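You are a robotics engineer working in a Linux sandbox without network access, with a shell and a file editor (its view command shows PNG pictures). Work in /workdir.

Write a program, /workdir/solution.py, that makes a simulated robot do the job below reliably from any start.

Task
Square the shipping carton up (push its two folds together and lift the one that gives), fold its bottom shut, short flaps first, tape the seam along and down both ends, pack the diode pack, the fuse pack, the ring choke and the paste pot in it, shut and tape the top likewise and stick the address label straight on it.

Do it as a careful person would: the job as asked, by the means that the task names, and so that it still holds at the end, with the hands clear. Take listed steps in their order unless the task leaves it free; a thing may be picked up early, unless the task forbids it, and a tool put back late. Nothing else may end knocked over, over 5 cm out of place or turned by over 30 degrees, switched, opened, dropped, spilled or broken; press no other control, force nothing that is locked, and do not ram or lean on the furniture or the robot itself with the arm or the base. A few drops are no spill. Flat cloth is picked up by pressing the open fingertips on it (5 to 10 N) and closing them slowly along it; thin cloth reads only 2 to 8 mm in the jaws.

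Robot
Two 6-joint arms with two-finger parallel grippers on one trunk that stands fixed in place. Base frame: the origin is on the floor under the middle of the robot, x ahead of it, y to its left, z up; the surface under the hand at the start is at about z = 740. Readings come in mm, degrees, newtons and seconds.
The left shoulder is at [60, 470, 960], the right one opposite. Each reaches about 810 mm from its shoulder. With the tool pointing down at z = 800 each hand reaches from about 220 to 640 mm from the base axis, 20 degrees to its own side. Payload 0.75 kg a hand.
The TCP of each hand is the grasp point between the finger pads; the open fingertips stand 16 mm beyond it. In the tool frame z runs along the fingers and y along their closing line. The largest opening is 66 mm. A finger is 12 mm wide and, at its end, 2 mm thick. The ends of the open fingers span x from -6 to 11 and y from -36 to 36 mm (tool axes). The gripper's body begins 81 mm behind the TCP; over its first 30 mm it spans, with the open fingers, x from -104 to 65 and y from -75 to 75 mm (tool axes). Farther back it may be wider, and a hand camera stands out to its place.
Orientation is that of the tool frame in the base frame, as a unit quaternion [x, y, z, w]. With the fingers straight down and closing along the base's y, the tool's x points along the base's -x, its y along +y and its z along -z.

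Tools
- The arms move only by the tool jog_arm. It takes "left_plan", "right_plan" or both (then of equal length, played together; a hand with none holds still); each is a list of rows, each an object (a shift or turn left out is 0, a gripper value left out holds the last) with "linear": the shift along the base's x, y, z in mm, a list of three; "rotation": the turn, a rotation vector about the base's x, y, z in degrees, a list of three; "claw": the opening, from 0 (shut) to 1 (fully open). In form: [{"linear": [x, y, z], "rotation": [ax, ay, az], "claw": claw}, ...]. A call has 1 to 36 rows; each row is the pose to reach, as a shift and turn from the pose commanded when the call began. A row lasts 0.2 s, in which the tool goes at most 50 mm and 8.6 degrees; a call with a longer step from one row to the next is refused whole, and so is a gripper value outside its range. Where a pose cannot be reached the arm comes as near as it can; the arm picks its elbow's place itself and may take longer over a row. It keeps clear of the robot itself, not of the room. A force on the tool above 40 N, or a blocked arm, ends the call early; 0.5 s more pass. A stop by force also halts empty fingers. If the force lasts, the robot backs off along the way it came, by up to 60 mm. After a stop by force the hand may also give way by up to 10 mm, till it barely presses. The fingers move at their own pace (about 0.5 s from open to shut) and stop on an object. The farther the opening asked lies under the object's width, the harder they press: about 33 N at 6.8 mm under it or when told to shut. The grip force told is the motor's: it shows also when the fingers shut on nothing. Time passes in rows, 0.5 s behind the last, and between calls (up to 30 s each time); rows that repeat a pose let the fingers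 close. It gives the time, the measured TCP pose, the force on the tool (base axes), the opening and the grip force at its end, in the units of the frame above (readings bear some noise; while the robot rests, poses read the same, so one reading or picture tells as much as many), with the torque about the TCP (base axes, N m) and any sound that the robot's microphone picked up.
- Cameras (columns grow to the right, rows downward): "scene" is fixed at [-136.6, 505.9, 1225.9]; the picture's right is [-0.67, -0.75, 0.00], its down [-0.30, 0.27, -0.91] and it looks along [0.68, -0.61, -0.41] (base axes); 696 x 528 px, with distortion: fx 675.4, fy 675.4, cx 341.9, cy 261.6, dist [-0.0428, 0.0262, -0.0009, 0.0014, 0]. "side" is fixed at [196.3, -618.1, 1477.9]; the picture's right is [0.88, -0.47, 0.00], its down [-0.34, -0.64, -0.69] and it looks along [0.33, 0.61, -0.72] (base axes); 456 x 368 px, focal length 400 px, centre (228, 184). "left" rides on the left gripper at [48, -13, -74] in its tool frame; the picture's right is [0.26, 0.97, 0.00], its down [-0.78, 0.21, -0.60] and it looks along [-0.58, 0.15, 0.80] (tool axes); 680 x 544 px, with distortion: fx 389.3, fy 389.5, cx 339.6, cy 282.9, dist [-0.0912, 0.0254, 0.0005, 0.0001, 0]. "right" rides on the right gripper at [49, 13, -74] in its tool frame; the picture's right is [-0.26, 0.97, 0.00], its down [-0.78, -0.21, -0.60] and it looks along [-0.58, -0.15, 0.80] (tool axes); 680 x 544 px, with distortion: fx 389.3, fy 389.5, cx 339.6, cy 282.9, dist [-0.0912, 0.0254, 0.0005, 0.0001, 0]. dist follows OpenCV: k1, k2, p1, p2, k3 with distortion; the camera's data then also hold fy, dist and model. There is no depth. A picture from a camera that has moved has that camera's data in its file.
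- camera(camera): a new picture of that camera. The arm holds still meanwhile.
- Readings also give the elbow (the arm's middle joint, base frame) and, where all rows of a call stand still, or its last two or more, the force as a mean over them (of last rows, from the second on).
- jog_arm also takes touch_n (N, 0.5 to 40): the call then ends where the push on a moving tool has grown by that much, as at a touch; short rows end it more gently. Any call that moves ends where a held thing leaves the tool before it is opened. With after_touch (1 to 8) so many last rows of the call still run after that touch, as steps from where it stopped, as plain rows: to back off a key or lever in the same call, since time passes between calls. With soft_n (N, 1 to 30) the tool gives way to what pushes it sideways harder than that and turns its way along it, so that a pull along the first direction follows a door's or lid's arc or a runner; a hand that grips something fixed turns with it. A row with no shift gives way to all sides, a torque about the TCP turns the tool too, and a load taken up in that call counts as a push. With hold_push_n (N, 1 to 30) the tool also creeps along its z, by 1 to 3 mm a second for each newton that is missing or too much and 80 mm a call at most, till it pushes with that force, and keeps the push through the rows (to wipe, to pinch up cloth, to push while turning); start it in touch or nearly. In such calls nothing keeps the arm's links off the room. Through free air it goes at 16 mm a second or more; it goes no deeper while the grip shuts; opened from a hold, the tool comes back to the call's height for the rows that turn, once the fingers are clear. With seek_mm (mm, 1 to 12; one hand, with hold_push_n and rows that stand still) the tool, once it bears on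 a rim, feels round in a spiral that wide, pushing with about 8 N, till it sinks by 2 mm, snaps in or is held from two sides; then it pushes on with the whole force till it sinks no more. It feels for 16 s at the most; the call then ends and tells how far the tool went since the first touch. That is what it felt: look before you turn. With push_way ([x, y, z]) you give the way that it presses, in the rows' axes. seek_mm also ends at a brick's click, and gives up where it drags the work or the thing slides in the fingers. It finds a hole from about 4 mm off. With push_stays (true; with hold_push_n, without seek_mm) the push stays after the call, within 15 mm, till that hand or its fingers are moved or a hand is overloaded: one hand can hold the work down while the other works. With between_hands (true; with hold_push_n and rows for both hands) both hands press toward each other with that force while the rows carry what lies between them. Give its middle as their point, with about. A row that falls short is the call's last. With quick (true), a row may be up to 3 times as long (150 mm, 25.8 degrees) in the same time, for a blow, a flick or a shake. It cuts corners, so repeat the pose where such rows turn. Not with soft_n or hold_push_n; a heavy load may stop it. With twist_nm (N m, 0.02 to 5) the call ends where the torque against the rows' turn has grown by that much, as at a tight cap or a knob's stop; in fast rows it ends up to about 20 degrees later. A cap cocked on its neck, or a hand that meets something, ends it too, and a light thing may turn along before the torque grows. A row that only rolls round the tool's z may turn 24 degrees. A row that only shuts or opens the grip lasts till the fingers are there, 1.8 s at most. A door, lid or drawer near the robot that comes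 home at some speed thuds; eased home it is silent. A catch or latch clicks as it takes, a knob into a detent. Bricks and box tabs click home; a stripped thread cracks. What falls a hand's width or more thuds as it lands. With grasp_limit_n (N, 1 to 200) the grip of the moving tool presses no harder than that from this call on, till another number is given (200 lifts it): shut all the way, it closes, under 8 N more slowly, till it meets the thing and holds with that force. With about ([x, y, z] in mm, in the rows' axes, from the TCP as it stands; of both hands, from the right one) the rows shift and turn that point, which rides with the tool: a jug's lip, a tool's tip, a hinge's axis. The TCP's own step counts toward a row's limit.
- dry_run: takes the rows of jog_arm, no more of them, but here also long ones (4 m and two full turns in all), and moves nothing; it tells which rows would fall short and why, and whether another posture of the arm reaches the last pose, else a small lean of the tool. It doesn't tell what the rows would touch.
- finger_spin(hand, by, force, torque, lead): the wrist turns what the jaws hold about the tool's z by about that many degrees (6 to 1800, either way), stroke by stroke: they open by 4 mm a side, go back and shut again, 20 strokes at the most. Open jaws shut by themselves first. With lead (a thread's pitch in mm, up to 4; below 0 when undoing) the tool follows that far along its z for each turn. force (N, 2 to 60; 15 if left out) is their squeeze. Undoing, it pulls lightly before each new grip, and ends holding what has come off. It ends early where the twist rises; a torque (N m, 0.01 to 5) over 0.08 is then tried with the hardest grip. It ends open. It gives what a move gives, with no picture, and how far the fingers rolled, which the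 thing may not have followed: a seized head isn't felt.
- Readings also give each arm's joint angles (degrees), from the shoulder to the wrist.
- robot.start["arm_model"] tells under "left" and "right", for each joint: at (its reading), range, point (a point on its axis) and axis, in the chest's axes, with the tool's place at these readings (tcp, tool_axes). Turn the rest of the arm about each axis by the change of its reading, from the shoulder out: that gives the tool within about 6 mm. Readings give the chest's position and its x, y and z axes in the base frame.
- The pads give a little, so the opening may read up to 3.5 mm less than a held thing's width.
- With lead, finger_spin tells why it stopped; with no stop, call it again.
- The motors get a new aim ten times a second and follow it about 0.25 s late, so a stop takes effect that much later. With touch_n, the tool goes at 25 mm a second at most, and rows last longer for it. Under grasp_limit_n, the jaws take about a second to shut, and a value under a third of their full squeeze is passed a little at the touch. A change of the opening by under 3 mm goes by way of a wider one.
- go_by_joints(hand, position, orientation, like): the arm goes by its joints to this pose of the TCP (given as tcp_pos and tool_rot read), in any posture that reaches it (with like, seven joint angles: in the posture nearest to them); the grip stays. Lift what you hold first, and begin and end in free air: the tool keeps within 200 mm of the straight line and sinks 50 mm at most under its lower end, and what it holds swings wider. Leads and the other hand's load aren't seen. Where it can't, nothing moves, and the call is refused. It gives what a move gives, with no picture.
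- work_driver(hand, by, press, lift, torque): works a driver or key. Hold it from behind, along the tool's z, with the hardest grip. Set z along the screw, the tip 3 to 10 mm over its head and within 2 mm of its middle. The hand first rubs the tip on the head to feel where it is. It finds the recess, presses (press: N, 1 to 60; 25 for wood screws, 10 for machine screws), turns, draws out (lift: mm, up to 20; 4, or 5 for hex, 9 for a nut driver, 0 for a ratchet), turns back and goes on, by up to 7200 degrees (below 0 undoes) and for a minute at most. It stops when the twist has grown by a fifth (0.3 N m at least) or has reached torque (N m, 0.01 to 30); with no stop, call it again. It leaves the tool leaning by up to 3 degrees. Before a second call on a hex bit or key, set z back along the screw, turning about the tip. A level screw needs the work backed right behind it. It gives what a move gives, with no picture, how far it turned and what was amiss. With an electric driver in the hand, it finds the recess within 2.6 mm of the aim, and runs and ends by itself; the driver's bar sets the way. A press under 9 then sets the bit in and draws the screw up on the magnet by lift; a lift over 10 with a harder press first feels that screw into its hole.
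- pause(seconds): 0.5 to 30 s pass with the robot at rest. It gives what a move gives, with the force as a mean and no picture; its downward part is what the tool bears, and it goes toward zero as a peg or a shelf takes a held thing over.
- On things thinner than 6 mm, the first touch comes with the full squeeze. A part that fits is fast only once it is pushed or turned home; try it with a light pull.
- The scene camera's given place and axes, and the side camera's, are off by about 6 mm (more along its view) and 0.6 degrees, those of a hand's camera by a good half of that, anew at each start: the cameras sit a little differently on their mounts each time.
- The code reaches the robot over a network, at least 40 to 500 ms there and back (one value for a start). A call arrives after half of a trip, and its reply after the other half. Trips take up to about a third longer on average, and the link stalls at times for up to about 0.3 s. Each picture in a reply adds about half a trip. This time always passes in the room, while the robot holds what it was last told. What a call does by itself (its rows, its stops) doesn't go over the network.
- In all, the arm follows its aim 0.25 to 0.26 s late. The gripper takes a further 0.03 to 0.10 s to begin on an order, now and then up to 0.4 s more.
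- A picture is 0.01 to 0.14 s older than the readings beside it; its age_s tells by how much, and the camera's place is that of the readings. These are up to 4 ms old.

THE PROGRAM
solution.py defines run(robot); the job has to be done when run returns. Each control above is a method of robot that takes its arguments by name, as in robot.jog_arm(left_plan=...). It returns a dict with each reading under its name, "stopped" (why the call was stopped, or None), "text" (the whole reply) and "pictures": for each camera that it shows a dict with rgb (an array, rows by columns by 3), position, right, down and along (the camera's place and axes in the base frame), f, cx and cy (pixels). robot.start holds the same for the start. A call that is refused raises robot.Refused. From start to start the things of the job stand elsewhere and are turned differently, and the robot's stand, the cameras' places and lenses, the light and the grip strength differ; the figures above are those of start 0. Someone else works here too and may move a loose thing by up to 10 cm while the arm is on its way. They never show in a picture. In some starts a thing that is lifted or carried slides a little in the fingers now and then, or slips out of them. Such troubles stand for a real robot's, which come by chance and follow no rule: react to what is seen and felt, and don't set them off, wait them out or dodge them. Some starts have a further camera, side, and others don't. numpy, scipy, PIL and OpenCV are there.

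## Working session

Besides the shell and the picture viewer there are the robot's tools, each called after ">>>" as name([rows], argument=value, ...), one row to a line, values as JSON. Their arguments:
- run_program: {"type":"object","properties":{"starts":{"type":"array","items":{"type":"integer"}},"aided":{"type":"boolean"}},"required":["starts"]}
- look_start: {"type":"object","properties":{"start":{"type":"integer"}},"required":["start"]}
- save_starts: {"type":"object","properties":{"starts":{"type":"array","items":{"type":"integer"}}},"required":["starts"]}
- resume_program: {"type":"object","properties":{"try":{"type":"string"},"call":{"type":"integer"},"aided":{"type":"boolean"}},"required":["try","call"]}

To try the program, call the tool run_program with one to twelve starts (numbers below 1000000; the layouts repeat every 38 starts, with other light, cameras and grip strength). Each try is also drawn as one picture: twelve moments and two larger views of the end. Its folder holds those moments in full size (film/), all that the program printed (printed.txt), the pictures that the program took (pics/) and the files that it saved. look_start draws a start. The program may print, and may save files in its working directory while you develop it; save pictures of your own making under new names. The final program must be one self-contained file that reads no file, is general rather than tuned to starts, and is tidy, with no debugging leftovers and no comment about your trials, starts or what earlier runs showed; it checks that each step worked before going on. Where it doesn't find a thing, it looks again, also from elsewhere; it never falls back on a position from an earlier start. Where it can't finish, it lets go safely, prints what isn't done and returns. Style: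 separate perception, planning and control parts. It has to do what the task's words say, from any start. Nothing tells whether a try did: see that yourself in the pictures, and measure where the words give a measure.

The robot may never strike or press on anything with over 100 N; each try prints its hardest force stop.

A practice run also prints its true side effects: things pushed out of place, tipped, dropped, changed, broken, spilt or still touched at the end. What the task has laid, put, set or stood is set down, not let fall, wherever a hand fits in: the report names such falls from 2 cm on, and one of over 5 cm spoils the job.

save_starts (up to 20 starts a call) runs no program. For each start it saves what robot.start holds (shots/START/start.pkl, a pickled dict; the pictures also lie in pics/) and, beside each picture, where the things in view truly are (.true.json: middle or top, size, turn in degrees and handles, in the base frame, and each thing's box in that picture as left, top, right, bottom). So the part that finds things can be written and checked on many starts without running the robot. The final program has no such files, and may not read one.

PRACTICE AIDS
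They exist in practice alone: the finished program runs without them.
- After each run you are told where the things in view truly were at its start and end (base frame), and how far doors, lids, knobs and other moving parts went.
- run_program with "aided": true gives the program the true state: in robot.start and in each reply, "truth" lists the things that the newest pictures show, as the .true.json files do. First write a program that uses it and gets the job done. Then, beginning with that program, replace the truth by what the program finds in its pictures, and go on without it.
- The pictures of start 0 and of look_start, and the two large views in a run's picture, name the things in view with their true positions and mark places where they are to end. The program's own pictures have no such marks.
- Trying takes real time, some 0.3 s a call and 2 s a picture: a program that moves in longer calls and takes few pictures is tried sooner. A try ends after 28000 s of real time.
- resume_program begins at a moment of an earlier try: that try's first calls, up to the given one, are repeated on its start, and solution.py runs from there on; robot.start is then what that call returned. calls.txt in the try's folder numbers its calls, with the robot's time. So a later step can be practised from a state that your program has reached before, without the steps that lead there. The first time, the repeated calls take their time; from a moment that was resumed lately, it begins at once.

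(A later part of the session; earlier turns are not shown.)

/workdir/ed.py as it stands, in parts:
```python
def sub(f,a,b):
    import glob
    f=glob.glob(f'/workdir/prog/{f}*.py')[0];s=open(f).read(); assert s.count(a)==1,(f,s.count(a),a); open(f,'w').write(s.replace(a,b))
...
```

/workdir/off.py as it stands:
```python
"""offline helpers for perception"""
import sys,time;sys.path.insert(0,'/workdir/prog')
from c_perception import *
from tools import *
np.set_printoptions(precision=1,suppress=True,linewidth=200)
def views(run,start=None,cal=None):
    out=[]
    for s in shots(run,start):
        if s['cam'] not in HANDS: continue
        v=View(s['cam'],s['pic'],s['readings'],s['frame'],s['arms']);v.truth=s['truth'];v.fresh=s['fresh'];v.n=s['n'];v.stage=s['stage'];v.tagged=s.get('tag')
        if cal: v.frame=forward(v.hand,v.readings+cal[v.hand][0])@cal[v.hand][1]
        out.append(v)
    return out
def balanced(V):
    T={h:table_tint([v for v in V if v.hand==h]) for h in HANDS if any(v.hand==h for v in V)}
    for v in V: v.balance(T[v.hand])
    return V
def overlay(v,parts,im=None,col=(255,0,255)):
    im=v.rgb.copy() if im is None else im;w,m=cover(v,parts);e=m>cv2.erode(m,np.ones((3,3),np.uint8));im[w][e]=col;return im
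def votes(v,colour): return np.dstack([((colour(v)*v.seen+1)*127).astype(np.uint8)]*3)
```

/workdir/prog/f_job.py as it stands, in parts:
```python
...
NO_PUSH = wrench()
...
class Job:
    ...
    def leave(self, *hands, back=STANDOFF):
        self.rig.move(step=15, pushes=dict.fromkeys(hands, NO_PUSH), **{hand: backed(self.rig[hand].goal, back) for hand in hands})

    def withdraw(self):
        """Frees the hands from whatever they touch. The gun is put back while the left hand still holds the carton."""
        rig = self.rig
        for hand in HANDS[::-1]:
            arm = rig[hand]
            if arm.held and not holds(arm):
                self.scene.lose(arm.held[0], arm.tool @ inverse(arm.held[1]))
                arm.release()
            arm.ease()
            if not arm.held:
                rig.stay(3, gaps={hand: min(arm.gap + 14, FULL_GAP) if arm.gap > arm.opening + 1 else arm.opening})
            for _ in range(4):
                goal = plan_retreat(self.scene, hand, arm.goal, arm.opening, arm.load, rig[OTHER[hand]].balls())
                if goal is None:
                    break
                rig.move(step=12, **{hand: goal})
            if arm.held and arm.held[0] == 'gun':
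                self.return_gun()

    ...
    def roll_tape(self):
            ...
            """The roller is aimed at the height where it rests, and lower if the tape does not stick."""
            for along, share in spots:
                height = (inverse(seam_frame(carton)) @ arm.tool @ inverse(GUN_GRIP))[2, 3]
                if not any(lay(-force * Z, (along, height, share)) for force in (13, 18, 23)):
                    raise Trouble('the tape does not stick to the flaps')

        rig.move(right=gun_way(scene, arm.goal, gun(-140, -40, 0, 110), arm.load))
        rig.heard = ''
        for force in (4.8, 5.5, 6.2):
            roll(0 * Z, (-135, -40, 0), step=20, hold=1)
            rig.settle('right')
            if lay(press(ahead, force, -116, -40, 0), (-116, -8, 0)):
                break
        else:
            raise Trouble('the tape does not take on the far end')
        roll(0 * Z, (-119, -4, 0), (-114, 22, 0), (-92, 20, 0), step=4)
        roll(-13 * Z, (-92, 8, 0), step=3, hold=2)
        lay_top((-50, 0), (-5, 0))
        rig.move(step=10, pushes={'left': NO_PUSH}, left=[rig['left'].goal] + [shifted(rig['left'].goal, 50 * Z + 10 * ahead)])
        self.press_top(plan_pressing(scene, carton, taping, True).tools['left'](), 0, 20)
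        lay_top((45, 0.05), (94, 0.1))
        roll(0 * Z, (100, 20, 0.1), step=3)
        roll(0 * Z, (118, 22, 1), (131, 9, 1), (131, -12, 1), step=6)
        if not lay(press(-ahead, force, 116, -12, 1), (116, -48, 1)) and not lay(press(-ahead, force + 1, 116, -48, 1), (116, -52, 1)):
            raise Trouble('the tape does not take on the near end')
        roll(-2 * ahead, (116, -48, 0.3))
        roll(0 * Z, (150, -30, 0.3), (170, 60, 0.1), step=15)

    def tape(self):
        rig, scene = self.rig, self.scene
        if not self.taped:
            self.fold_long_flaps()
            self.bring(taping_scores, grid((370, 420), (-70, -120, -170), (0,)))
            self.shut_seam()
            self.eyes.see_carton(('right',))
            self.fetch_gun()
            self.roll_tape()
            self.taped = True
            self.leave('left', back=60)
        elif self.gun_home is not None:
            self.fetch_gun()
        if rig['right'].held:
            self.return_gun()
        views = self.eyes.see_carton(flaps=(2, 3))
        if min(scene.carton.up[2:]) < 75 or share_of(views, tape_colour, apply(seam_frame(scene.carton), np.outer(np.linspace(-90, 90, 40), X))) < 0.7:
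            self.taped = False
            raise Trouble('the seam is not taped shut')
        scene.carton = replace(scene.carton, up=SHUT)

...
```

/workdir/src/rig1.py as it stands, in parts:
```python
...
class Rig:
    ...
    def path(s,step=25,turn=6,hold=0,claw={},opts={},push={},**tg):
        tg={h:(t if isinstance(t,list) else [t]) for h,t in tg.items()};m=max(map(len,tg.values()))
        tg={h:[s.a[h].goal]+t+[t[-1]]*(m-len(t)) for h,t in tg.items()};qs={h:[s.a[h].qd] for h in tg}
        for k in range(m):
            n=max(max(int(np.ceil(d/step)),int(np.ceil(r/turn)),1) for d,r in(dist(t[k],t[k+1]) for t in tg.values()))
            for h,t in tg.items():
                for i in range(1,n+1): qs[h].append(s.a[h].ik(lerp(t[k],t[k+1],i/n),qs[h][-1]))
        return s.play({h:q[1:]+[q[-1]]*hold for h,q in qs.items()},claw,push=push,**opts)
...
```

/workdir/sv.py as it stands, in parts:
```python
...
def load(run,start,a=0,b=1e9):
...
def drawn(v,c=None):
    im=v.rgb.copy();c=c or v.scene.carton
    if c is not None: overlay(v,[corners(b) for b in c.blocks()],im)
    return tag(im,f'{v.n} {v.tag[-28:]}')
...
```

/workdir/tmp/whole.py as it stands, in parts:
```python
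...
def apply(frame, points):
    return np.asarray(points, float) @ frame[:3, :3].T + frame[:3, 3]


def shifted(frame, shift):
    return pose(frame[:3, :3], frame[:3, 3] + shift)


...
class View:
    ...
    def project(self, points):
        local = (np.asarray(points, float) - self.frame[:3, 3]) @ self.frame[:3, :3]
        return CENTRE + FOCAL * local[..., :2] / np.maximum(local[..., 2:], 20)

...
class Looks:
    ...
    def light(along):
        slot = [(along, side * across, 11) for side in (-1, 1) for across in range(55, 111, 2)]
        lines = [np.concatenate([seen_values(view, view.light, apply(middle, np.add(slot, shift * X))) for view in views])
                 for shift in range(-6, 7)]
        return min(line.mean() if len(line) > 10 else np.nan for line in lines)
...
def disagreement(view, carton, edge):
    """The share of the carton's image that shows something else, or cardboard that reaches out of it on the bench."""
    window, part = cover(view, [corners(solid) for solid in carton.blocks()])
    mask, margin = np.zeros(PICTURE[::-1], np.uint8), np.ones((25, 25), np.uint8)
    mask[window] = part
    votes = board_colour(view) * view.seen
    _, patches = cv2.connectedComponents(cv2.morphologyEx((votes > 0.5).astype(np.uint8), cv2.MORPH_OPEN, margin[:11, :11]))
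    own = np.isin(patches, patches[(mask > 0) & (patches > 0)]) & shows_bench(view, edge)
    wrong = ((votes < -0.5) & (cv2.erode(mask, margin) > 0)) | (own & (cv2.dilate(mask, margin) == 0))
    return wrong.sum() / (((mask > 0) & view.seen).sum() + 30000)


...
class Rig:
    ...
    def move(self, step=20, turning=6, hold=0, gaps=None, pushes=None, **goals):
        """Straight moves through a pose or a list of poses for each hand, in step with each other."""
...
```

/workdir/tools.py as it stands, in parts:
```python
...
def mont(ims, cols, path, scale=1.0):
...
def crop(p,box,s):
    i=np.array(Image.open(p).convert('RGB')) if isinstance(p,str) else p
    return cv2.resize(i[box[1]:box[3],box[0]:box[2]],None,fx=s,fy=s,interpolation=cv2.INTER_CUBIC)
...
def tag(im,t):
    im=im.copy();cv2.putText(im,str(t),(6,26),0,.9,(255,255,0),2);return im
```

```bash
cd /workdir && cat prog/a_geometry.py | sed -n 1,211p; cat dev.py; cat build.py; cat t.sh sv.py sn.py tools.py
```

```text
"""Squares a flat carton, tapes its bottom, packs four goods, tapes the top and labels it.

The parts, in order: geometry and kinematics, models of the things, perception, planning,
control, and the job itself. Lengths are in mm, angles in degrees, forces in newtons.
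"""
import contextlib
import functools
import itertools
from dataclasses import dataclass, field, replace

import cv2
import numpy as np
from scipy.sparse import coo_matrix
from scipy.sparse.csgraph import connected_components
from scipy.spatial.transform import Rotation


class Trouble(Exception):
    """A step did not go as it should."""


# ======================================================================================
# Geometry and kinematics
# ======================================================================================

X, Y, Z = np.eye(3)
WORLD = np.eye(4)


def sin(angle):
    return np.sin(np.radians(angle))


def cos(angle):
    return np.cos(np.radians(angle))


def atan2(y, x):
    return np.degrees(np.arctan2(y, x))


def wrap(angle, period=360):
    """The angle brought into the period around zero."""
    return (angle + period / 2) % period - period / 2


def unit(vector):
    return np.asarray(vector, float) / np.linalg.norm(vector)


def heading(azimuth):
    return np.array([cos(azimuth), sin(azimuth), 0.0])


def turn(axis, angle):
    """Rotation matrix, or stack of them, about the axis 0, 1 or 2."""
    angle = np.asarray(angle, float)
    i, j = (axis + 1) % 3, (axis + 2) % 3
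    matrix = np.zeros(angle.shape + (3, 3))
    matrix[..., axis, axis] = 1
    matrix[..., i, i] = matrix[..., j, j] = cos(angle)
    matrix[..., j, i] = sin(angle)
    matrix[..., i, j] = -matrix[..., j, i]
    return matrix


def rot_x(angle):
    return turn(0, angle)


def rot_y(angle):
    return turn(1, angle)


def rot_z(angle):
    return turn(2, angle)


def from_rotvec(vector):
    return cv2.Rodrigues(np.radians(np.asarray(vector, float)))[0]


def to_rotvec(matrix):
    return Rotation.from_matrix(matrix).as_rotvec(degrees=True)


def axes_from(z, x):
    """Rotation with the given z axis and with its x axis as near to x as can be."""
    z = unit(z)
    x = unit(x - np.dot(x, z) * z)
    return np.column_stack([x, np.cross(z, x), z])


def leaning(azimuth, lean, roll):
    """Tool axes: fingers down, the wrist leaning toward the azimuth; at roll 0 the camera is below."""
    return rot_z(azimuth) @ rot_y(lean) @ np.diag([1.0, -1.0, -1.0]) @ rot_z(roll)


def pose(rotation=None, position=(0, 0, 0)):
    matrix = np.eye(4)
    if rotation is not None:
        matrix[:3, :3] = rotation
    matrix[:3, 3] = position
    return matrix


def flat_pose(x, y, z, yaw):
    return pose(rot_z(yaw), (x, y, z))


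def yaw_of(frame):
    return atan2(frame[1, 0], frame[0, 0])


def inverse(frame):
    return pose(frame[:3, :3].T, -frame[:3, :3].T @ frame[:3, 3])


def apply(frame, points):
    return np.asarray(points, float) @ frame[:3, :3].T + frame[:3, 3]


def shifted(frame, shift):
    return pose(frame[:3, :3], frame[:3, 3] + shift)


def backed(tool, length):
    """The tool's pose drawn back along its fingers."""
    return shifted(tool, -length * tool[:3, 2])


def blend(start, end, share):
    rotation = from_rotvec(share * to_rotvec(end[:3, :3] @ start[:3, :3].T)) @ start[:3, :3]
    return pose(rotation, start[:3, 3] + share * (end[:3, 3] - start[:3, 3]))


def apart(a, b):
    """Distance and angle between two poses."""
    cosine = (np.trace(a[:3, :3].T @ b[:3, :3]) - 1) / 2
    return np.linalg.norm(a[:3, 3] - b[:3, 3]), np.degrees(np.arccos(np.clip(cosine, -1, 1)))


HANDS = ('left', 'right')
OTHER = {'left': 'right', 'right': 'left'}
SIDE = {'left': -1, 'right': 1}
SHOULDER = {'left': np.array([60.0, 470, 960]), 'right': np.array([60.0, -470, 960])}
UPPER_ARM = np.array([59.55, 0, 300])
FOREARM, WRIST_TO_TCP, FULL_GAP = 300.0, 199.75, 66.0
JOINT_LOW = np.array([-175, -104, 2, -175, 0, -175.0])    # the wrist is kept on one side of its singularity
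JOINT_HIGH = np.array([175, 70, 178, 175, 126, 175.0])
FINGERTIP = np.array([3, 0, 16.0])


def links(hand, joints):
    """Rotations behind each joint, the elbow and the wrist, for one posture or a stack of them."""
    joints = np.asarray(joints, float)
    rotations, rotation = [], np.eye(3)
    for k, axis in enumerate((2, 1, 1, 2, 1, 2)):
        rotation = rotation @ turn(axis, joints[..., k] * (SIDE[hand] if axis == 2 else 1))
        rotations.append(rotation)
    elbow = SHOULDER[hand] + rotations[1] @ UPPER_ARM
    return rotations, elbow, elbow + FOREARM * rotations[2][..., 2]


def forward(hand, joints):
    rotations, _, wrist = links(hand, joints)
    return pose(rotations[5], wrist + WRIST_TO_TCP * rotations[5][:, 2])


def joint_axes(hand, joints):
    """A point on each joint's axis, the axes' directions, and the TCP."""
    r, elbow, wrist = links(hand, joints)
    side = SIDE[hand]
    points = np.array([SHOULDER[hand], SHOULDER[hand], elbow, wrist, wrist, wrist])
    axes = np.array([side * r[0][:, 2], r[1][:, 1], r[2][:, 1], side * r[3][:, 2], r[4][:, 1], side * r[5][:, 2]])
    return points, axes, wrist + WRIST_TO_TCP * r[5][:, 2]


def jacobian(hand, joints):
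    """The TCP's motion, in metres and radians, for a radian of each joint."""
    points, axes, tcp = joint_axes(hand, joints)
    return np.vstack([np.cross(axes, tcp - points).T / 1000, axes.T])


def postures(hand, tools):
    """Joint angles for a stack of tool poses; rows of NaN where a pose is out of reach."""
    tools = np.asarray(tools, float)
    wrist = tools[..., :3, 3] - WRIST_TO_TCP * tools[..., :3, 2] - SHOULDER[hand]
    upper, crook = np.linalg.norm(UPPER_ARM), atan2(UPPER_ARM[0], UPPER_ARM[2])
    cosine = ((wrist ** 2).sum(-1) - upper ** 2 - FOREARM ** 2) / (2 * upper * FOREARM)
    bend = np.degrees(np.arccos(np.where(np.abs(cosine) <= 1, cosine, np.nan)))
    swing = atan2(wrist[..., 1], wrist[..., 0])
    pitch = (atan2(np.hypot(wrist[..., 0], wrist[..., 1]), wrist[..., 2])
             - atan2(FOREARM * sin(bend), upper + FOREARM * cos(bend)))
    m = np.swapaxes(rot_z(swing) @ rot_y(pitch + bend), -1, -2) @ tools[..., :3, :3]
    side = SIDE[hand]
    return np.stack([side * swing, pitch - crook, bend + crook, side * atan2(m[..., 1, 2], m[..., 0, 2]),
                     np.degrees(np.arccos(np.clip(m[..., 2, 2], -1, 1))),
                     side * atan2(m[..., 2, 1], -m[..., 2, 0])], -1)


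def with_tip_at(rotation, point, tip=FINGERTIP):
    """Tool pose that puts a point of the fingers on a point in the room."""
    return pose(rotation, point - rotation @ np.asarray(tip, float))


def touching(rotation, point, normal, gap=0.0):
    """Tool pose whose foremost fingertip corner lies in the face through point with that normal."""
    local = rotation.T @ normal
    lead = 5 * abs(local[0]) + (gap / 2 + 2) * abs(local[1])
    return with_tip_at(rotation, point + lead * normal)
import sys, pickle, glob, time, traceback, os
np.set_printoptions(precision=1, suppress=True, linewidth=200)
class Spy:
    """counts calls, keeps pictures and truth"""
    def __init__(s, robot): s.r=robot; s.start=robot.start; s.Refused=robot.Refused; s.n=0; s.truth={}; s.last=robot.start; s.note(robot.start)
    def note(s, rep):
        s.fresh={t['name'].replace('shipping carton','c'):t for t in rep.get('truth') or []}; s.truth.update(s.fresh); s.last=rep
    def __getattr__(s, name):
        def call(**kw):
            rep=getattr(s.r,name)(**kw); s.n+=1; s.note(rep)
            extra=[l for l in rep['text'].split('\n') if not l.startswith(('stops so far','t:','left_','right_','chest','left joints','right joints'))]
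            if extra and name!='camera' and extra!=['heard: rip']: print(s.n,'!!',extra)
            return rep
        return call
SHOTS=[]; SPY=None; STAGE=['']; TRACE=open('trace.txt','w',buffering=1) if 'runs' in os.getcwd() else None
def callers(): return '>'.join(f.name for f in traceback.extract_stack() if f.name not in('run','attempt','<module>','callers','picture','play','call','<listcomp>') and 'solution' in f.filename)
_init=View.__init__
def init(self,hand,picture,readings,frame,arms):
    _init(self,hand,picture,readings,frame,arms)
    p=dict(picture); p['jpg']=cv2.imencode('.png',p.pop('rgb'))[1]
    SHOTS.append(dict(n=SPY.n,stage=STAGE[0],cam=hand,pic=p,frame=frame,arms=arms,readings=readings,truth=dict(SPY.truth),fresh=list(SPY.fresh),tag=callers(),scene=pickle.dumps(plain(JOB.scene)),tint=JOB.rig[hand].tint))
View.__init__=init
_play=Rig.play
def play(self,rows,gaps=None,pushes=None):
    try: _play(self,rows,gaps,pushes)
    finally:
        if TRACE: print(SPY.n,f"t{SPY.last.get('t',0):.0f}",callers(),state(*rows),tr(),things(),file=TRACE)
        if any(k in callers() for k in SETTINGS.get('snap',())) and 'settle' not in callers(): snap()
def snap():
    for cam in SETTINGS.get('cams',('side',)):
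        try: cv2.imwrite(f'snap_{SPY.n:03d}_{cam}.png',SPY.camera(camera=cam)['pictures'][cam]['rgb'][...,::-1])
        except SPY.Refused: pass
def things():
    out=''
    for a in JOB.rig.arms.values():
        name=a.held[0] if a.held else 'gun' if a.hand=='right' and 'gun' in callers() else None
        t=SPY.fresh.get({'gun':'red tape gun','label':'address label'}.get(name,name))
        if t: out+=f" {name}:{np.array(t['centre'],int)}y{t['yaw']:.0f}t{t['tilt']} intool{apply(inverse(a.tool),t['centre']).round().astype(int)}"+(f" M{(a.moment@a.tool[:3,:3])[2]:.2f}" if name=='gun' else '')
    return out+(''.join(' '+l for l in SPY.last['text'].splitlines() if l.startswith('heard')))
Rig.play=play
def plain(x):
    if isinstance(x,(Arm,Rig,Scene,Job,Carton,Eyes)): return ('@',type(x).__name__,{k:plain(v) for k,v in vars(x).items() if k!='robot' and not(k in('scene','rig') and isinstance(x,(Rig,Eyes)))})
    if isinstance(x,dict): return {k:plain(v) for k,v in x.items()}
    if isinstance(x,tuple) and x and isinstance(x[0],Carton): return [plain(v) for v in x]
    return x
def rich(x):
    if isinstance(x,tuple) and len(x)==3 and isinstance(x[0],str) and x[0]=='@':
        o=object.__new__(globals()[x[1]]); vars(o).update({k:rich(v) for k,v in x[2].items()}); return o
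    if isinstance(x,dict): return {k:rich(v) for k,v in x.items()}
    if isinstance(x,list): return [rich(v) for v in x]
    return x
def tr():
    T=SPY.fresh if SPY else {}
    c=T.get('c')
    return ' '.join(f"{''.join(w[0] for w in k.split()[1:])}={t['now']:.0f}" for k,t in sorted(T.items()) if 'now' in t and abs(t['now'])>1.4 and abs(t['now']-90)>3.5 and (k not in('c back wall','c right wall') or 'c left wall' not in T))+(f" c{np.array(c['centre'],int)}y{c['yaw']:.0f}t{c['tilt']}" if c else '')
def state(*hands):
    g=JOB.rig
    return ' '.join(f'|{h[0]} {apply(g[h].tool,FINGERTIP).round().astype(int)} e{(g[h].tool-g[h].goal)[:3,3].round().astype(int)} F{g[h].force.round().astype(int)} g{g[h].gap:.1f}/{SPY.last.get(h+"_grip_force",0):.0f}' for h in hands).replace('[ ','[').replace('  ',' ')
def dbg(tag, *hands): print(SPY.n if SPY else '',tag,state(*hands),tr())
def mine():
    c=JOB.scene.carton
    return '' if c is None else f"mine{apply(c.frame,(0,-WIDTH/2-1.75,0)).round().astype(int)}y{yaw_of(c.frame):.0f} sk{c.skew:.0f} up{np.array(c.up,int)}"
_see=Eyes.see_carton
def see(self,*a,**k):
    was=mine(); v=_see(self,*a,**k); print(SPY.n,'  see',was,'->',mine(),'| true',tr()); return v
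Eyes.see_carton=see
for _k in ('drag','draw','carry'):
    def _w(self,goal,*a,_f=getattr(Job,_k),_k=_k,**k):
        print(SPY.n,'  '+_k,goal.middle[:2].round(),round(yaw_of(goal.frame))); return _f(self,goal,*a,**k)
    setattr(Job,_k,_w)
TRIES=SETTINGS.get('tries',TRIES)
if os.path.exists('/workdir/patch.py'): exec(open('/workdir/patch.py').read())
def run(robot):
    global SPY, JOB
    sys.stdout=open('out.txt','w',buffering=1); SPY=Spy(robot); JOB=job=Job(SPY); first=0; states={}; t0=time.time()
    if 'resume' in SETTINGS:
        r,first=SETTINGS['resume']; n=os.getcwd().split('start')[-1]; states=pickle.load(open(f'/workdir/runs/{r:03d}_start{n}/states.pkl','rb'))
        SPY.n,was,SPY.truth=states[first]; was=rich(was); vars(job.scene).update(vars(was.scene))
        for h in HANDS: vars(job.rig[h]).update(vars(was.rig[h]))
        vars(job.eyes).update(vars(was.eyes)); vars(job).update({k:v for k,v in vars(was).items() if k not in('rig','scene','eyes')}); job.rig.rng=was.rig.rng; job.rig.take(robot.start)
    try:
        for k,(name,stage) in list(enumerate(job.stages()))[first:SETTINGS.get('until',99)]:
            states[k]=pickle.loads(pickle.dumps((SPY.n,plain(job),SPY.truth))); STAGE[0]=k; print(f"== {k} {name} call {SPY.n} t{SPY.last.get('t',0):.0f} real {time.time()-t0:.0f}")
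            job.attempt(stage) if not SETTINGS.get('once') else stage()
            states[k+1]=pickle.loads(pickle.dumps((SPY.n,plain(job),SPY.truth)))
            pickle.dump(states,open('states.pkl','wb'))
    except Exception as e: print(SPY.n,'FAILED',(repr(e),[f.name for f in traceback.extract_tb(e.__traceback__)[1:]]) if isinstance(e,Trouble) else traceback.format_exc(limit=-4))
    print(f"== end call {SPY.n} t{SPY.last.get('t',0):.0f} real {time.time()-t0:.0f} cpu {time.process_time():.0f}")
    pickle.dump(states,open('states.pkl','wb')); pickle.dump(SHOTS,open('shots.pkl','wb'))
"""build.py [final] | [key=value ...]: writes solution.py; the dev form loads dev.py with those settings."""
import glob,re,sys
parts=[re.sub(r'^(from [a-z]_\w+ import \*\n)+\s*','',open(p).read()) for p in sorted(glob.glob('/workdir/prog/[a-z]_*.py'))]
code='\n\n'.join(parts)
open('/workdir/tmp/whole.py','w').write(code)
if sys.argv[1:]!=['final']:
    code+=f"\n\nSETTINGS = dict({', '.join(sys.argv[1:])})\n"+open('/workdir/dev.py').read()
open('/workdir/solution.py','w').write(code)
#!/bin/bash
# t.sh run start first last : compact trace
awk -v a=$3 -v b=$4 '$1>=a && $1<=b' /workdir/runs/$(printf %03d $1)_start$2/trace.txt | grep -v "${5:-NOTHING}" | sed -E 's/^([0-9]+) t[0-9]+ [a-z_]+>/\1 /; s/roll_tape>//; s/>move//; s/_w>//; s/gun:[^i]*t([0-9]+) in/t\1 /; s/\[ +/[/g; s/ +/ /g' | cut -c1-230
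"""sv.py run start first last [scale]: the pictures of those calls with the believed carton drawn in"""
from off import *
import b_models
def rich(x):
    if isinstance(x,tuple) and len(x)==3 and isinstance(x[0],str) and x[0]=='@':
        o=object.__new__(getattr(b_models,x[1])); vars(o).update({k:rich(v) for k,v in x[2].items()}); return o
    if isinstance(x,dict): return {k:rich(v) for k,v in x.items()}
    return x
def load(run,start,a=0,b=1e9):
    out=[]
    for s in pickle.load(open(rundir(run,start)+'/shots.pkl','rb')):
        if a<=s['n']<=b:
            s['pic']['rgb']=cv2.imdecode(s['pic'].pop('jpg'),1)
            v=View(s['cam'],s['pic'],s['readings'],s['frame'],s['arms']);v.truth=s['truth'];v.n=s['n'];v.stage=s['stage'];v.tag=s['tag'];v.scene=rich(pickle.loads(s['scene']));v.fresh=s['fresh']
            if s['tint'] is not None: v.balance(s['tint'])
            out.append(v)
    return out
def drawn(v,c=None):
    im=v.rgb.copy();c=c or v.scene.carton
    if c is not None: overlay(v,[corners(b) for b in c.blocks()],im)
    return tag(im,f'{v.n} {v.tag[-28:]}')
if __name__=='__main__':
    a=sys.argv[1:];V=load(*map(int,a[:4]));mont([drawn(v) for v in V],min(len(V),3),'tmp/a.png',float(a[4]) if len(a)>4 else .6)
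"""sn.py run start first last [scale] [cols] [crop l t r b]: montage of snaps"""
import sys,glob,cv2
from tools import *
a=sys.argv[1:];F=[f for f in sorted(glob.glob(f'runs/{int(a[0]):03d}_start{a[1]}/snap_*')) if int(a[2])<=int(f.split('snap_')[1][:3])<=int(a[3])]
ims=[]
for f in F:
    im=cv2.imread(f)[...,::-1]
    if len(a)>6: l,t,r,b=map(int,a[6:10]);im=im[t:b,l:r]
    else: im=cv2.resize(im,(456,368))
    im=im.copy();cv2.putText(im,f.split('snap_')[1][:3],(3,14),0,.5,(255,255,0),1);ims.append(im)
mont(ims,int(a[5]) if len(a)>5 else 4,'tmp/a.png',float(a[4]) if len(a)>4 else .7)
import numpy as np, cv2, pickle, json, glob
from PIL import Image
def mont(ims, cols, path, scale=1.0):
    ims=[np.array(Image.open(i).convert('RGB')) if isinstance(i,str) else i for i in ims]
    ims=[cv2.resize(i,None,fx=scale,fy=scale,interpolation=cv2.INTER_AREA if scale<1 else cv2.INTER_CUBIC) if scale!=1 else i for i in ims]
    h=max(i.shape[0] for i in ims); w=max(i.shape[1] for i in ims)
    rows=(len(ims)+cols-1)//cols
    o=np.zeros((rows*h,cols*w,3),np.uint8)
    for k,i in enumerate(ims):
        r,c=divmod(k,cols); o[r*h:r*h+i.shape[0],c*w:c*w+i.shape[1]]=i
    Image.fromarray(o).save(path)
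def crop(p,box,s):
    i=np.array(Image.open(p).convert('RGB')) if isinstance(p,str) else p
    return cv2.resize(i[box[1]:box[3],box[0]:box[2]],None,fx=s,fy=s,interpolation=cv2.INTER_CUBIC)
def pics(run,cam=None):
    L=pickle.load(open(glob.glob(f'/workdir/runs/{run:03d}_*/log.pkl')[0],'rb'))
    return [e for e in L if e['kind']=='pic' and (cam is None or e['cam']==cam)]
def rundir(run,start=None): return sorted(glob.glob(f'/workdir/runs/{run:03d}_start{"*" if start is None else start}'))[0]
def shots(run,start=None):
    S=pickle.load(open(rundir(run,start)+'/shots.pkl','rb'))
    for s in S: s['pic']['rgb']=cv2.imdecode(s['pic'].pop('jpg'),1)
    return S
def tag(im,t):
    im=im.copy();cv2.putText(im,str(t),(6,26),0,.9,(255,255,0),2);return im
```

```bash
cd /workdir && ls runs/062_start0 runs/062_start0/film; cat runs/062_start0/out.txt; ./t.sh 62 0 245 290 settle; python sv.py 62 0 284 289 0.7
```

```text
runs/062_start0:
calls.txt
film
film.png
out.txt
pics
printed.txt
shots.pkl
snap_254_scene.png
snap_256_scene.png
snap_261_scene.png
snap_263_scene.png
solution.py
states.pkl
trace.txt

runs/062_start0/film:
00_557s.png
01_588s.png
02_620s.png
03_620s.png
04_640s.png
05_644s.png
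06_654s.png
07_658s.png
08_694s.png
09_694s.png
10_731s.png
11_739s.png
== 7 taping the bottom call 213 t558 real 0
223   see mine[ 409 -232  856]y-3 sk90 up[90 90 90 90] -> mine[ 406 -232  856]y-2 sk90 up[90 90 90 90] | true  c[ 399 -241  856]y-3t90
261 !! ['heard: rip, rip']
263 !! ['heard: rip, rip, rip']
272 !! ['heard: rip, rip']
273 !! ['heard: snap']
286   see mine[ 406 -232  856]y-2 sk90 up[90 90 90 90] -> mine[ 410 -219  856]y-0 sk90 up[90 90 92 92] | true btf=2 c[ 404 -226  856]y0t90
== 8 turning the carton over call 286 t0 real 318
286   carry [ 410. -147.] 0
289 FAILED ("Moved('the carton is not where it was seen')", ['turn_over', '_w', 'carry', 'approach', 'confirm_carton'])
== end call 289 t0 real 356 cpu 15
245 press>roll |r [542 -138 1058] e[2 0 -5] F[18 3 -9] g21.6/33 c[399 -241 856]y-3t90 t95 tool[-47 16 -15] M-0.66
246 press>roll |r [542 -139 1059] e[1 -1 -4] F[15 3 -8] g21.8/33 c[399 -241 856]y-3t90 t95 tool[-47 16 -14] M-0.82
247 press>roll |r [541 -139 1059] e[0 0 -4] F[11 2 -8] g22.0/34 c[399 -241 856]y-3t90 t95 tool[-47 17 -14] M-0.81
248 press>roll |r [541 -139 1059] e[0 0 -3] F[12 2 -7] g22.3/33 c[399 -241 856]y-3t90 t95 tool[-46 19 -14] M-0.90
249 press>roll |r [541 -138 1060] e[0 0 -3] F[16 1 -8] g22.8/34 c[399 -241 856]y-3t90 t95 tool[-46 19 -15] M-0.93
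250 press>roll |r [539 -136 1060] e[-2 2 -3] F[17 2 -8] g21.9/33 c[399 -241 856]y-3t90 t93 tool[-46 20 -16] M-0.94
251 lay>roll |r [540 -135 1088] e[-1 3 -7] F[8 0 -11] g21.9/33 c[399 -241 856]y-3t90 t93 tool[-46 20 -16] M-0.89 heard: rip
252 roll |r [518 -136 1118] e[2 2 -5] F[16 4 -6] g20.8/33 c[399 -241 856]y-3t90 t92 tool[-48 16 -16] M0.11
253 roll |r [517 -137 1111] e[0 0 0] F[0 0 8] g20.8/33 c[399 -241 856]y-3t90 t92 tool[-48 16 -16] M0.20 heard: rip
254 lay_top><genexpr>>lay>roll |r [477 -139 1111] e[2 -3 0] F[11 2 5] g20.8/33 c[399 -241 856]y-3t90 t92 tool[-48 15 -16] M-0.04 heard: rip
256 lay_top><genexpr>>lay>roll |r [430 -135 1111] e[0 -1 0] F[9 1 3] g20.8/33 c[399 -241 856]y-3t90 t91 tool[-48 16 -15] M-0.02 heard: rip
258 move |l [351 -159 952] e[1 -1 -7] F[1 -3 -6] g65.9/0 btf=3 c[399 -239 856]y-3t90 t91 tool[-48 16 -16] M0.02 heard: rip
259 press_top>travel |l [407 -106 934] e[6 1 -4] F[-1 1 4] g0.1/25 btf=2 c[399 -239 856]y-3t90 t91 tool[-48 16 -15] M0.01
260 press_top |l [399 -107 907] e[-2 0 -1] F[-2 1 15] g0.1/26 c[399 -242 856]y-3t90 t91 tool[-48 16 -15] M-0.00
261 lay_top><genexpr>>lay>roll |r [371 -134 1110] e[1 -2 0] F[8 2 4] g20.8/33 c[399 -242 856]y-3t90 t91 tool[-48 15 -15] M-0.11 heard: rip, rip
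263 lay_top><genexpr>>lay>roll |r [312 -130 1110] e[1 -1 0] F[7 2 4] g20.8/33 c[399 -242 856]y-3t90 t90 tool[-48 16 -14] M-0.15 heard: rip, rip, rip
265 roll |r [306 -129 1121] e[1 -1 -2] F[2 0 -10] g20.8/33 c[399 -242 856]y-3t90 t90 tool[-48 16 -14] M0.05
267 roll |r [118 -122 1003] e[0 -1 -4] F[-1 1 3] g20.8/33 c[399 -242 856]y-3t90 t86 tool[-46 18 -11] M0.41
268 press>roll |r [132 -121 1003] e[0 1 -4] F[-7 -4 -5] g20.9/33 c[399 -242 856]y-3t90 t86 tool[-46 16 -12] M0.66
269 press>roll |r [134 -122 1003] e[2 0 -4] F[-4 -3 -5] g21.1/33 c[399 -242 856]y-3t90 t87 tool[-46 16 -12] M0.84 heard: rip
270 press>roll |r [135 -122 1003] e[2 1 -4] F[-7 1 -4] g21.1/33 c[399 -242 856]y-3t90 t87 tool[-46 15 -13] M0.95
271 press>roll |r [136 -122 1003] e[4 1 -4] F[-7 0 -8] g21.1/33 c[400 -242 856]y-3t90 t87 tool[-47 16 -13] M0.99
272 lay>roll |r [139 -124 968] e[6 -2 -3] F[-6 3 4] g21.2/33 c[405 -240 856]y-1t90 t87 tool[-47 15 -13] M0.80 heard: rip, rip
273 roll |r [249 -128 1049] e[1 -1 -1] F[-8 -2 -4] g21.4/33 c[405 -240 856]y-1t90 t88 tool[-47 14 -17] M0.38 heard: snap
274 roll |r [235 -127 1163] e[0 -1 -1] F[0 2 -8] g21.1/33 c[405 -240 856]y-1t90 t88 tool[-47 13 -17] M0.17
275 leave |l [386 -69 946] e[-2 -2 -4] F[8 -13 -3] g0.1/26 btf=2 c[404 -226 856]y0t90 t88 tool[-48 13 -17] M0.19
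276 return_gun |r [532 -383 995] e[0 -1 1] F[-10 3 -2] g21.1/33 btf=2 c[404 -226 856]y0t90 t89 tool[-48 9 -21] M0.03
277 return_gun |r [455 -307 864] e[-1 -1 -1] F[14 4 -4] g20.6/33 btf=2 c[404 -226 856]y0t90 t40 tool[-50 8 -7] M0.17
278 return_gun |r [429 -490 744] e[-1 -1 1] F[2 0 10] g19.7/33 btf=2 c[404 -226 856]y0t90 t2 tool[-39 12 -10] M-0.08
279 return_gun>stay |r [428 -490 741] e[-1 -1 -2] F[-4 -1 7] g43.7/0 btf=2 c[404 -226 856]y0t90 t0 tool[-39 10 -12] M0.07
280 return_gun>leave |r [430 -489 821] e[0 0 -2] F[0 0 -7] g43.5/0 btf=2 c[404 -226 856]y0t90 t0 tool[-37 10 68] M-0.05
281 return_gun>find>look>travel |r [371 -474 979] e[1 -4 1] F[2 -1 -4] g65.8/0 btf=2 c[404 -226 856]y0t90 
283 see>see_carton>look>travel |l [321 20 1106] e[-2 0 -2] F[2 -3 -6] g65.8/0 btf=2 c[404 -226 856]y0t90 
285 see>see_carton>look>travel |r [270 -281 1112] e[-1 3 0] F[2 1 -5] g65.8/0 btf=2 c[404 -226 856]y0t90 
287 carry>approach>travel |l [325 -33 815] e[-1 -1 -1] F[-2 4 3] g0.1/26 btf=2 c[404 -226 856]y0t90 
288 carry>approach>travel |r [317 -269 803] e[-3 -3 -6] F[3 0 2] g0.0/26 btf=2 c[404 -226 856]y0t90 
```

View /workdir/tmp/a.png

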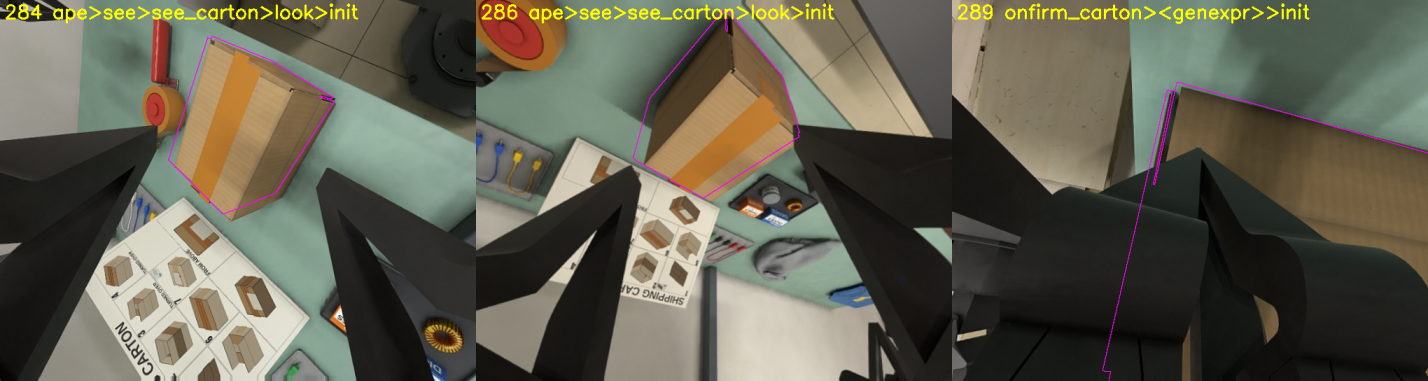

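View /workdir/runs/062_start0/film.png

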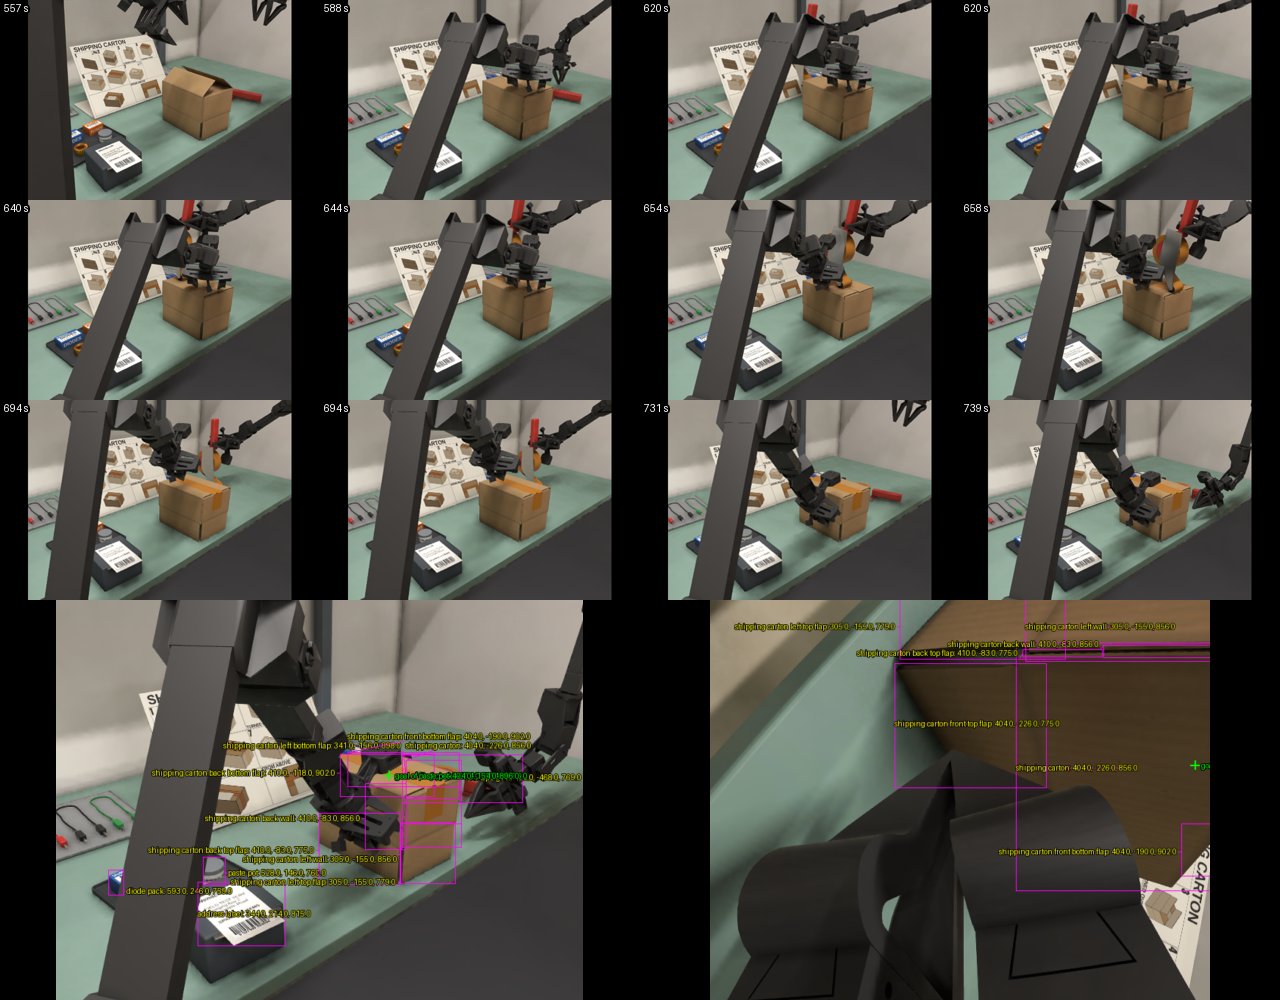

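```bash
cd /workdir && cat off.py | head -40; cat > tmp/m.py <<'E'
import sys; sys.path.insert(0,'/workdir')
from sv import *
V=load(62,0,284,286)
c=load(62,0,289,289)[0].scene.carton
ims=[]
for v in V:
  for end in (1,-1):
    ys,zs=np.meshgrid(np.arange(-80,80,.5),np.arange(60,-60,-.5))
    P=np.dstack([np.full(ys.shape,end*103.5),ys,zs])
    px=v.project(apply(c.frame,P)).astype(np.float32)
    im=cv2.remap(v.rgb,px,None,cv2.INTER_CUBIC)
    for z in range(0,100,10): cv2.line(im,(0,int((60-49+z)*2)),(12,int((60-49+z)*2)),(255,255,0),1)
    ims.append(tag(im,f'{v.n} {end}'))
ims.append(crop('runs/062_start0/film/09_694s.png',(380,180,620,400),1.3))
mont(ims,5,'tmp/a.png',1)
E
python tmp/m.py
```

```text
"""offline helpers for perception"""
import sys,time;sys.path.insert(0,'/workdir/prog')
from c_perception import *
from tools import *
np.set_printoptions(precision=1,suppress=True,linewidth=200)
def views(run,start=None,cal=None):
    out=[]
    for s in shots(run,start):
        if s['cam'] not in HANDS: continue
        v=View(s['cam'],s['pic'],s['readings'],s['frame'],s['arms']);v.truth=s['truth'];v.fresh=s['fresh'];v.n=s['n'];v.stage=s['stage'];v.tagged=s.get('tag')
        if cal: v.frame=forward(v.hand,v.readings+cal[v.hand][0])@cal[v.hand][1]
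        out.append(v)
    return out
def balanced(V):
    T={h:table_tint([v for v in V if v.hand==h]) for h in HANDS if any(v.hand==h for v in V)}
    for v in V: v.balance(T[v.hand])
    return V
def overlay(v,parts,im=None,col=(255,0,255)):
    im=v.rgb.copy() if im is None else im;w,m=cover(v,parts);e=m>cv2.erode(m,np.ones((3,3),np.uint8));im[w][e]=col;return im
def votes(v,colour): return np.dstack([((colour(v)*v.seen+1)*127).astype(np.uint8)]*3)
```

View /workdir/tmp/a.png

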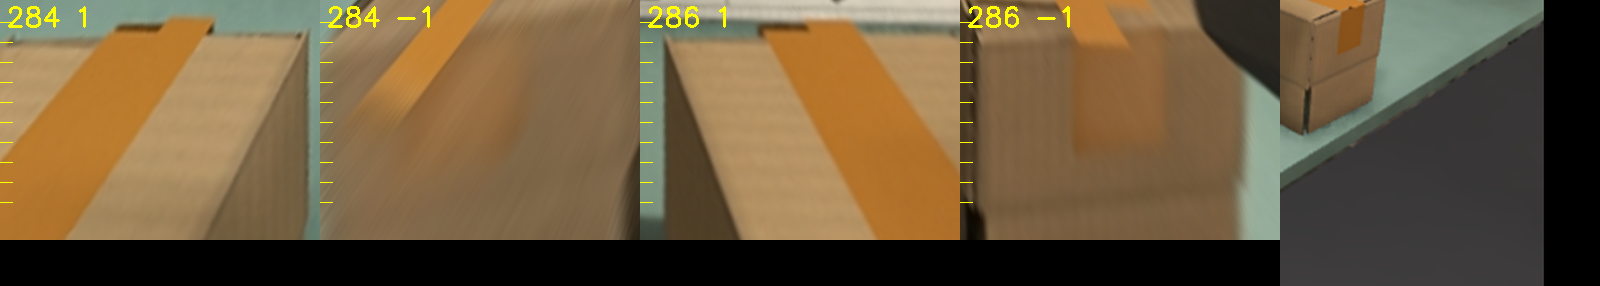

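```bash
cd /workdir && cat > tmp/m.py <<'E'
import sys; sys.path.insert(0,'/workdir')
from sv import *
V=load(62,0,284,286)
c=load(62,0,289,289)[0].scene.carton
ims=[]
for v in V:
    p=v.project(apply(c.frame,(103,0,49))).astype(int)
    ims.append(crop(v.rgb,(p[0]-45,p[1]-45,p[0]+45,p[1]+45),4))
for f in ('09_694s','10_731s'):
    im=cv2.imread(f'runs/062_start0/film/{f}.png');print(im.shape)
    ims.append(crop(f'runs/062_start0/film/{f}.png',(300,140,480,320),2))
mont(ims,4,'tmp/a.png',1)
E
python tmp/m.py; ./t.sh 62 0 236 244 xx
```

```text
(400, 640, 3)
(400, 640, 3)
236 roll |r [564 -137 1067] e[4 1 4] F[-6 -1 -2] g21.5/33 c[399 -241 856]y-3t90 t95 tool[-47 15 -16] M0.13
237 settle |r [560 -138 1055] e[0 0 -8] F[16 4 -8] g21.5/33 c[399 -241 856]y-3t90 t94 tool[-46 14 -15] M0.12
238 settle |r [560 -138 1063] e[0 0 1] F[3 2 -10] g21.5/33 c[399 -241 856]y-3t90 t95 tool[-47 15 -15] M0.10
239 press>roll |r [542 -139 1065] e[1 -1 2] F[18 4 -7] g21.5/33 c[399 -241 856]y-3t90 t95 tool[-46 16 -15] M-0.64
240 press>roll |r [542 -139 1065] e[1 -1 2] F[13 2 -9] g21.5/33 c[399 -241 856]y-3t90 t95 tool[-46 16 -15] M-0.71
241 press>roll |r [542 -139 1065] e[1 -1 2] F[15 2 -8] g21.5/33 c[399 -241 856]y-3t90 t95 tool[-47 16 -15] M-0.81
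242 lay>roll |r [541 -137 1102] e[1 1 7] F[6 0 -8] g21.8/33 c[399 -241 856]y-3t90 t96 tool[-46 17 -15] M-0.49
243 roll |r [560 -140 1070] e[0 -1 7] F[-13 -2 -4] g21.6/33 c[399 -241 856]y-3t90 t95 tool[-47 15 -15] M0.07
244 settle |r [561 -140 1063] e[1 -1 0] F[0 0 0] g21.6/33 c[399 -241 856]y-3t90 t95 tool[-47 15 -16] M0.14
```

View /workdir/tmp/a.png

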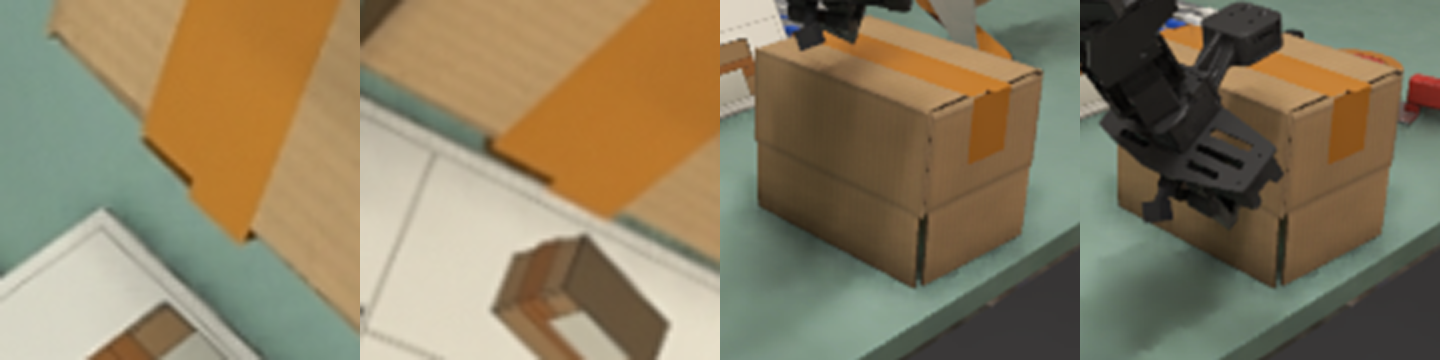

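```bash
cd /workdir && cat > tmp/m.py <<'E'
import sys; sys.path.insert(0,'/workdir')
from sv import *
v=load(62,0,289,289)[0]
c=v.scene.carton
print(disagreement(v,c,v.scene.edge))
L=np.clip((v.light+3)/4*255,0,255).astype(np.uint8)
mont([drawn(v),votes(v,board_colour),np.dstack([L]*3)],3,'tmp/a.png',.7)
print(v.light[400,400],v.light[300,500],v.light[200,550],v.rgb[400,400],v.rgb[300,500])
E
python tmp/m.py
```

```text
0.15106069475001513
-1.968216 -0.34830666 -0.49381447 [14 15 13] [112  92  65]
```

View /workdir/tmp/a.png

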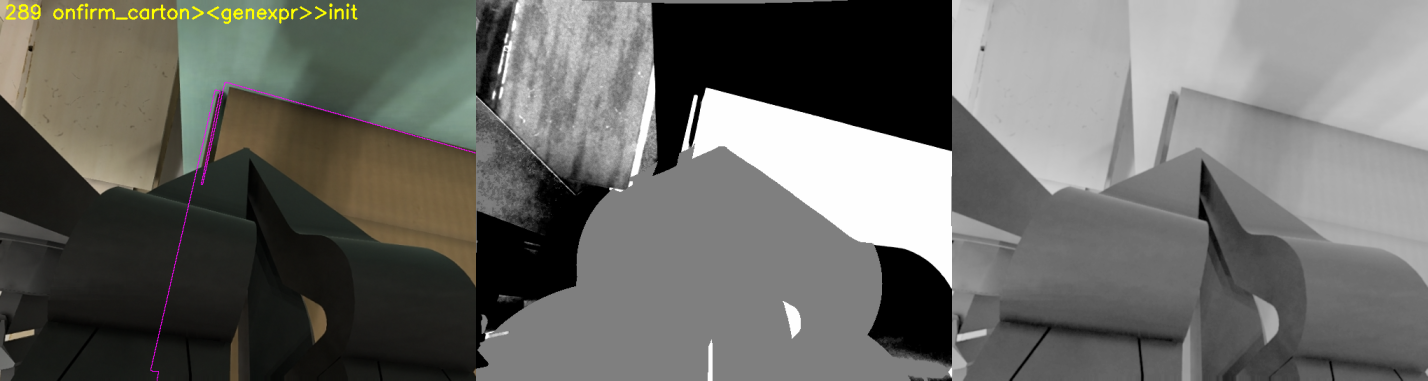

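```bash
cd /workdir && cat ed.py && python - <<'E'
from ed import *
sub('c_',"wrong = ((votes < -0.5) & (cv2.erode(mask, margin) > 0))","wrong = ((votes < -0.5) & (view.light > -0.9) & (cv2.erode(mask, margin) > 0))")
sub('f_',"(4.8, 5.5, 6.2)","(5.1, 5.8, 6.5)")
sub('f_',"""        rig.move(step=10, pushes={'left': NO_PUSH}, left=[rig['left'].goal] + [shifted(rig['left'].goal, 50 * Z + 10 * ahead)])
""","""        self.lift_off('left', 50 * Z + 10 * ahead)
""")
sub('f_',"""            self.leave('left', back=60)
        elif""","""            self.lift_off('left', 50 * Z)
        elif""")
sub('f_',"""    def withdraw(self):""","""    def lift_off(self, hand, shift):
        \"\"\"Eases a downward push before the hand rises, so that it drags nothing along.\"\"\"
        goal = self.rig[hand].goal
        self.rig.move(step=4, pushes={hand: NO_PUSH}, **{hand: shifted(goal, 12 * Z)})
        self.rig.move(step=12, **{hand: shifted(goal, shift)})

    def withdraw(self):""")
sub('f_',"X))) < 0.7:","X))) < 0.85:")
E
python tmp/m.py; python build.py "resume=(62,8)" once=1 until=9 "snap=('carry>move',)" "cams=('scene',)"
```

```text
def sub(f,a,b):
    import glob
    f=glob.glob(f'/workdir/prog/{f}*.py')[0];s=open(f).read(); assert s.count(a)==1,(f,s.count(a),a); open(f,'w').write(s.replace(a,b))
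def between(f,a,b,new):
    """replaces from the text a up to (not including) the text b"""
    import glob
    f=glob.glob(f'/workdir/prog/{f}*.py')[0];s=open(f).read(); assert s.count(a)==1,(f,s.count(a),a); i=s.index(a); j=s.index(b,i+1) if b else len(s); open(f,'w').write(s[:i]+new+s[j:])
0.0036735764891104696
-1.968216 -0.34830666 -0.49381447 [14 15 13] [112  92  65]
```

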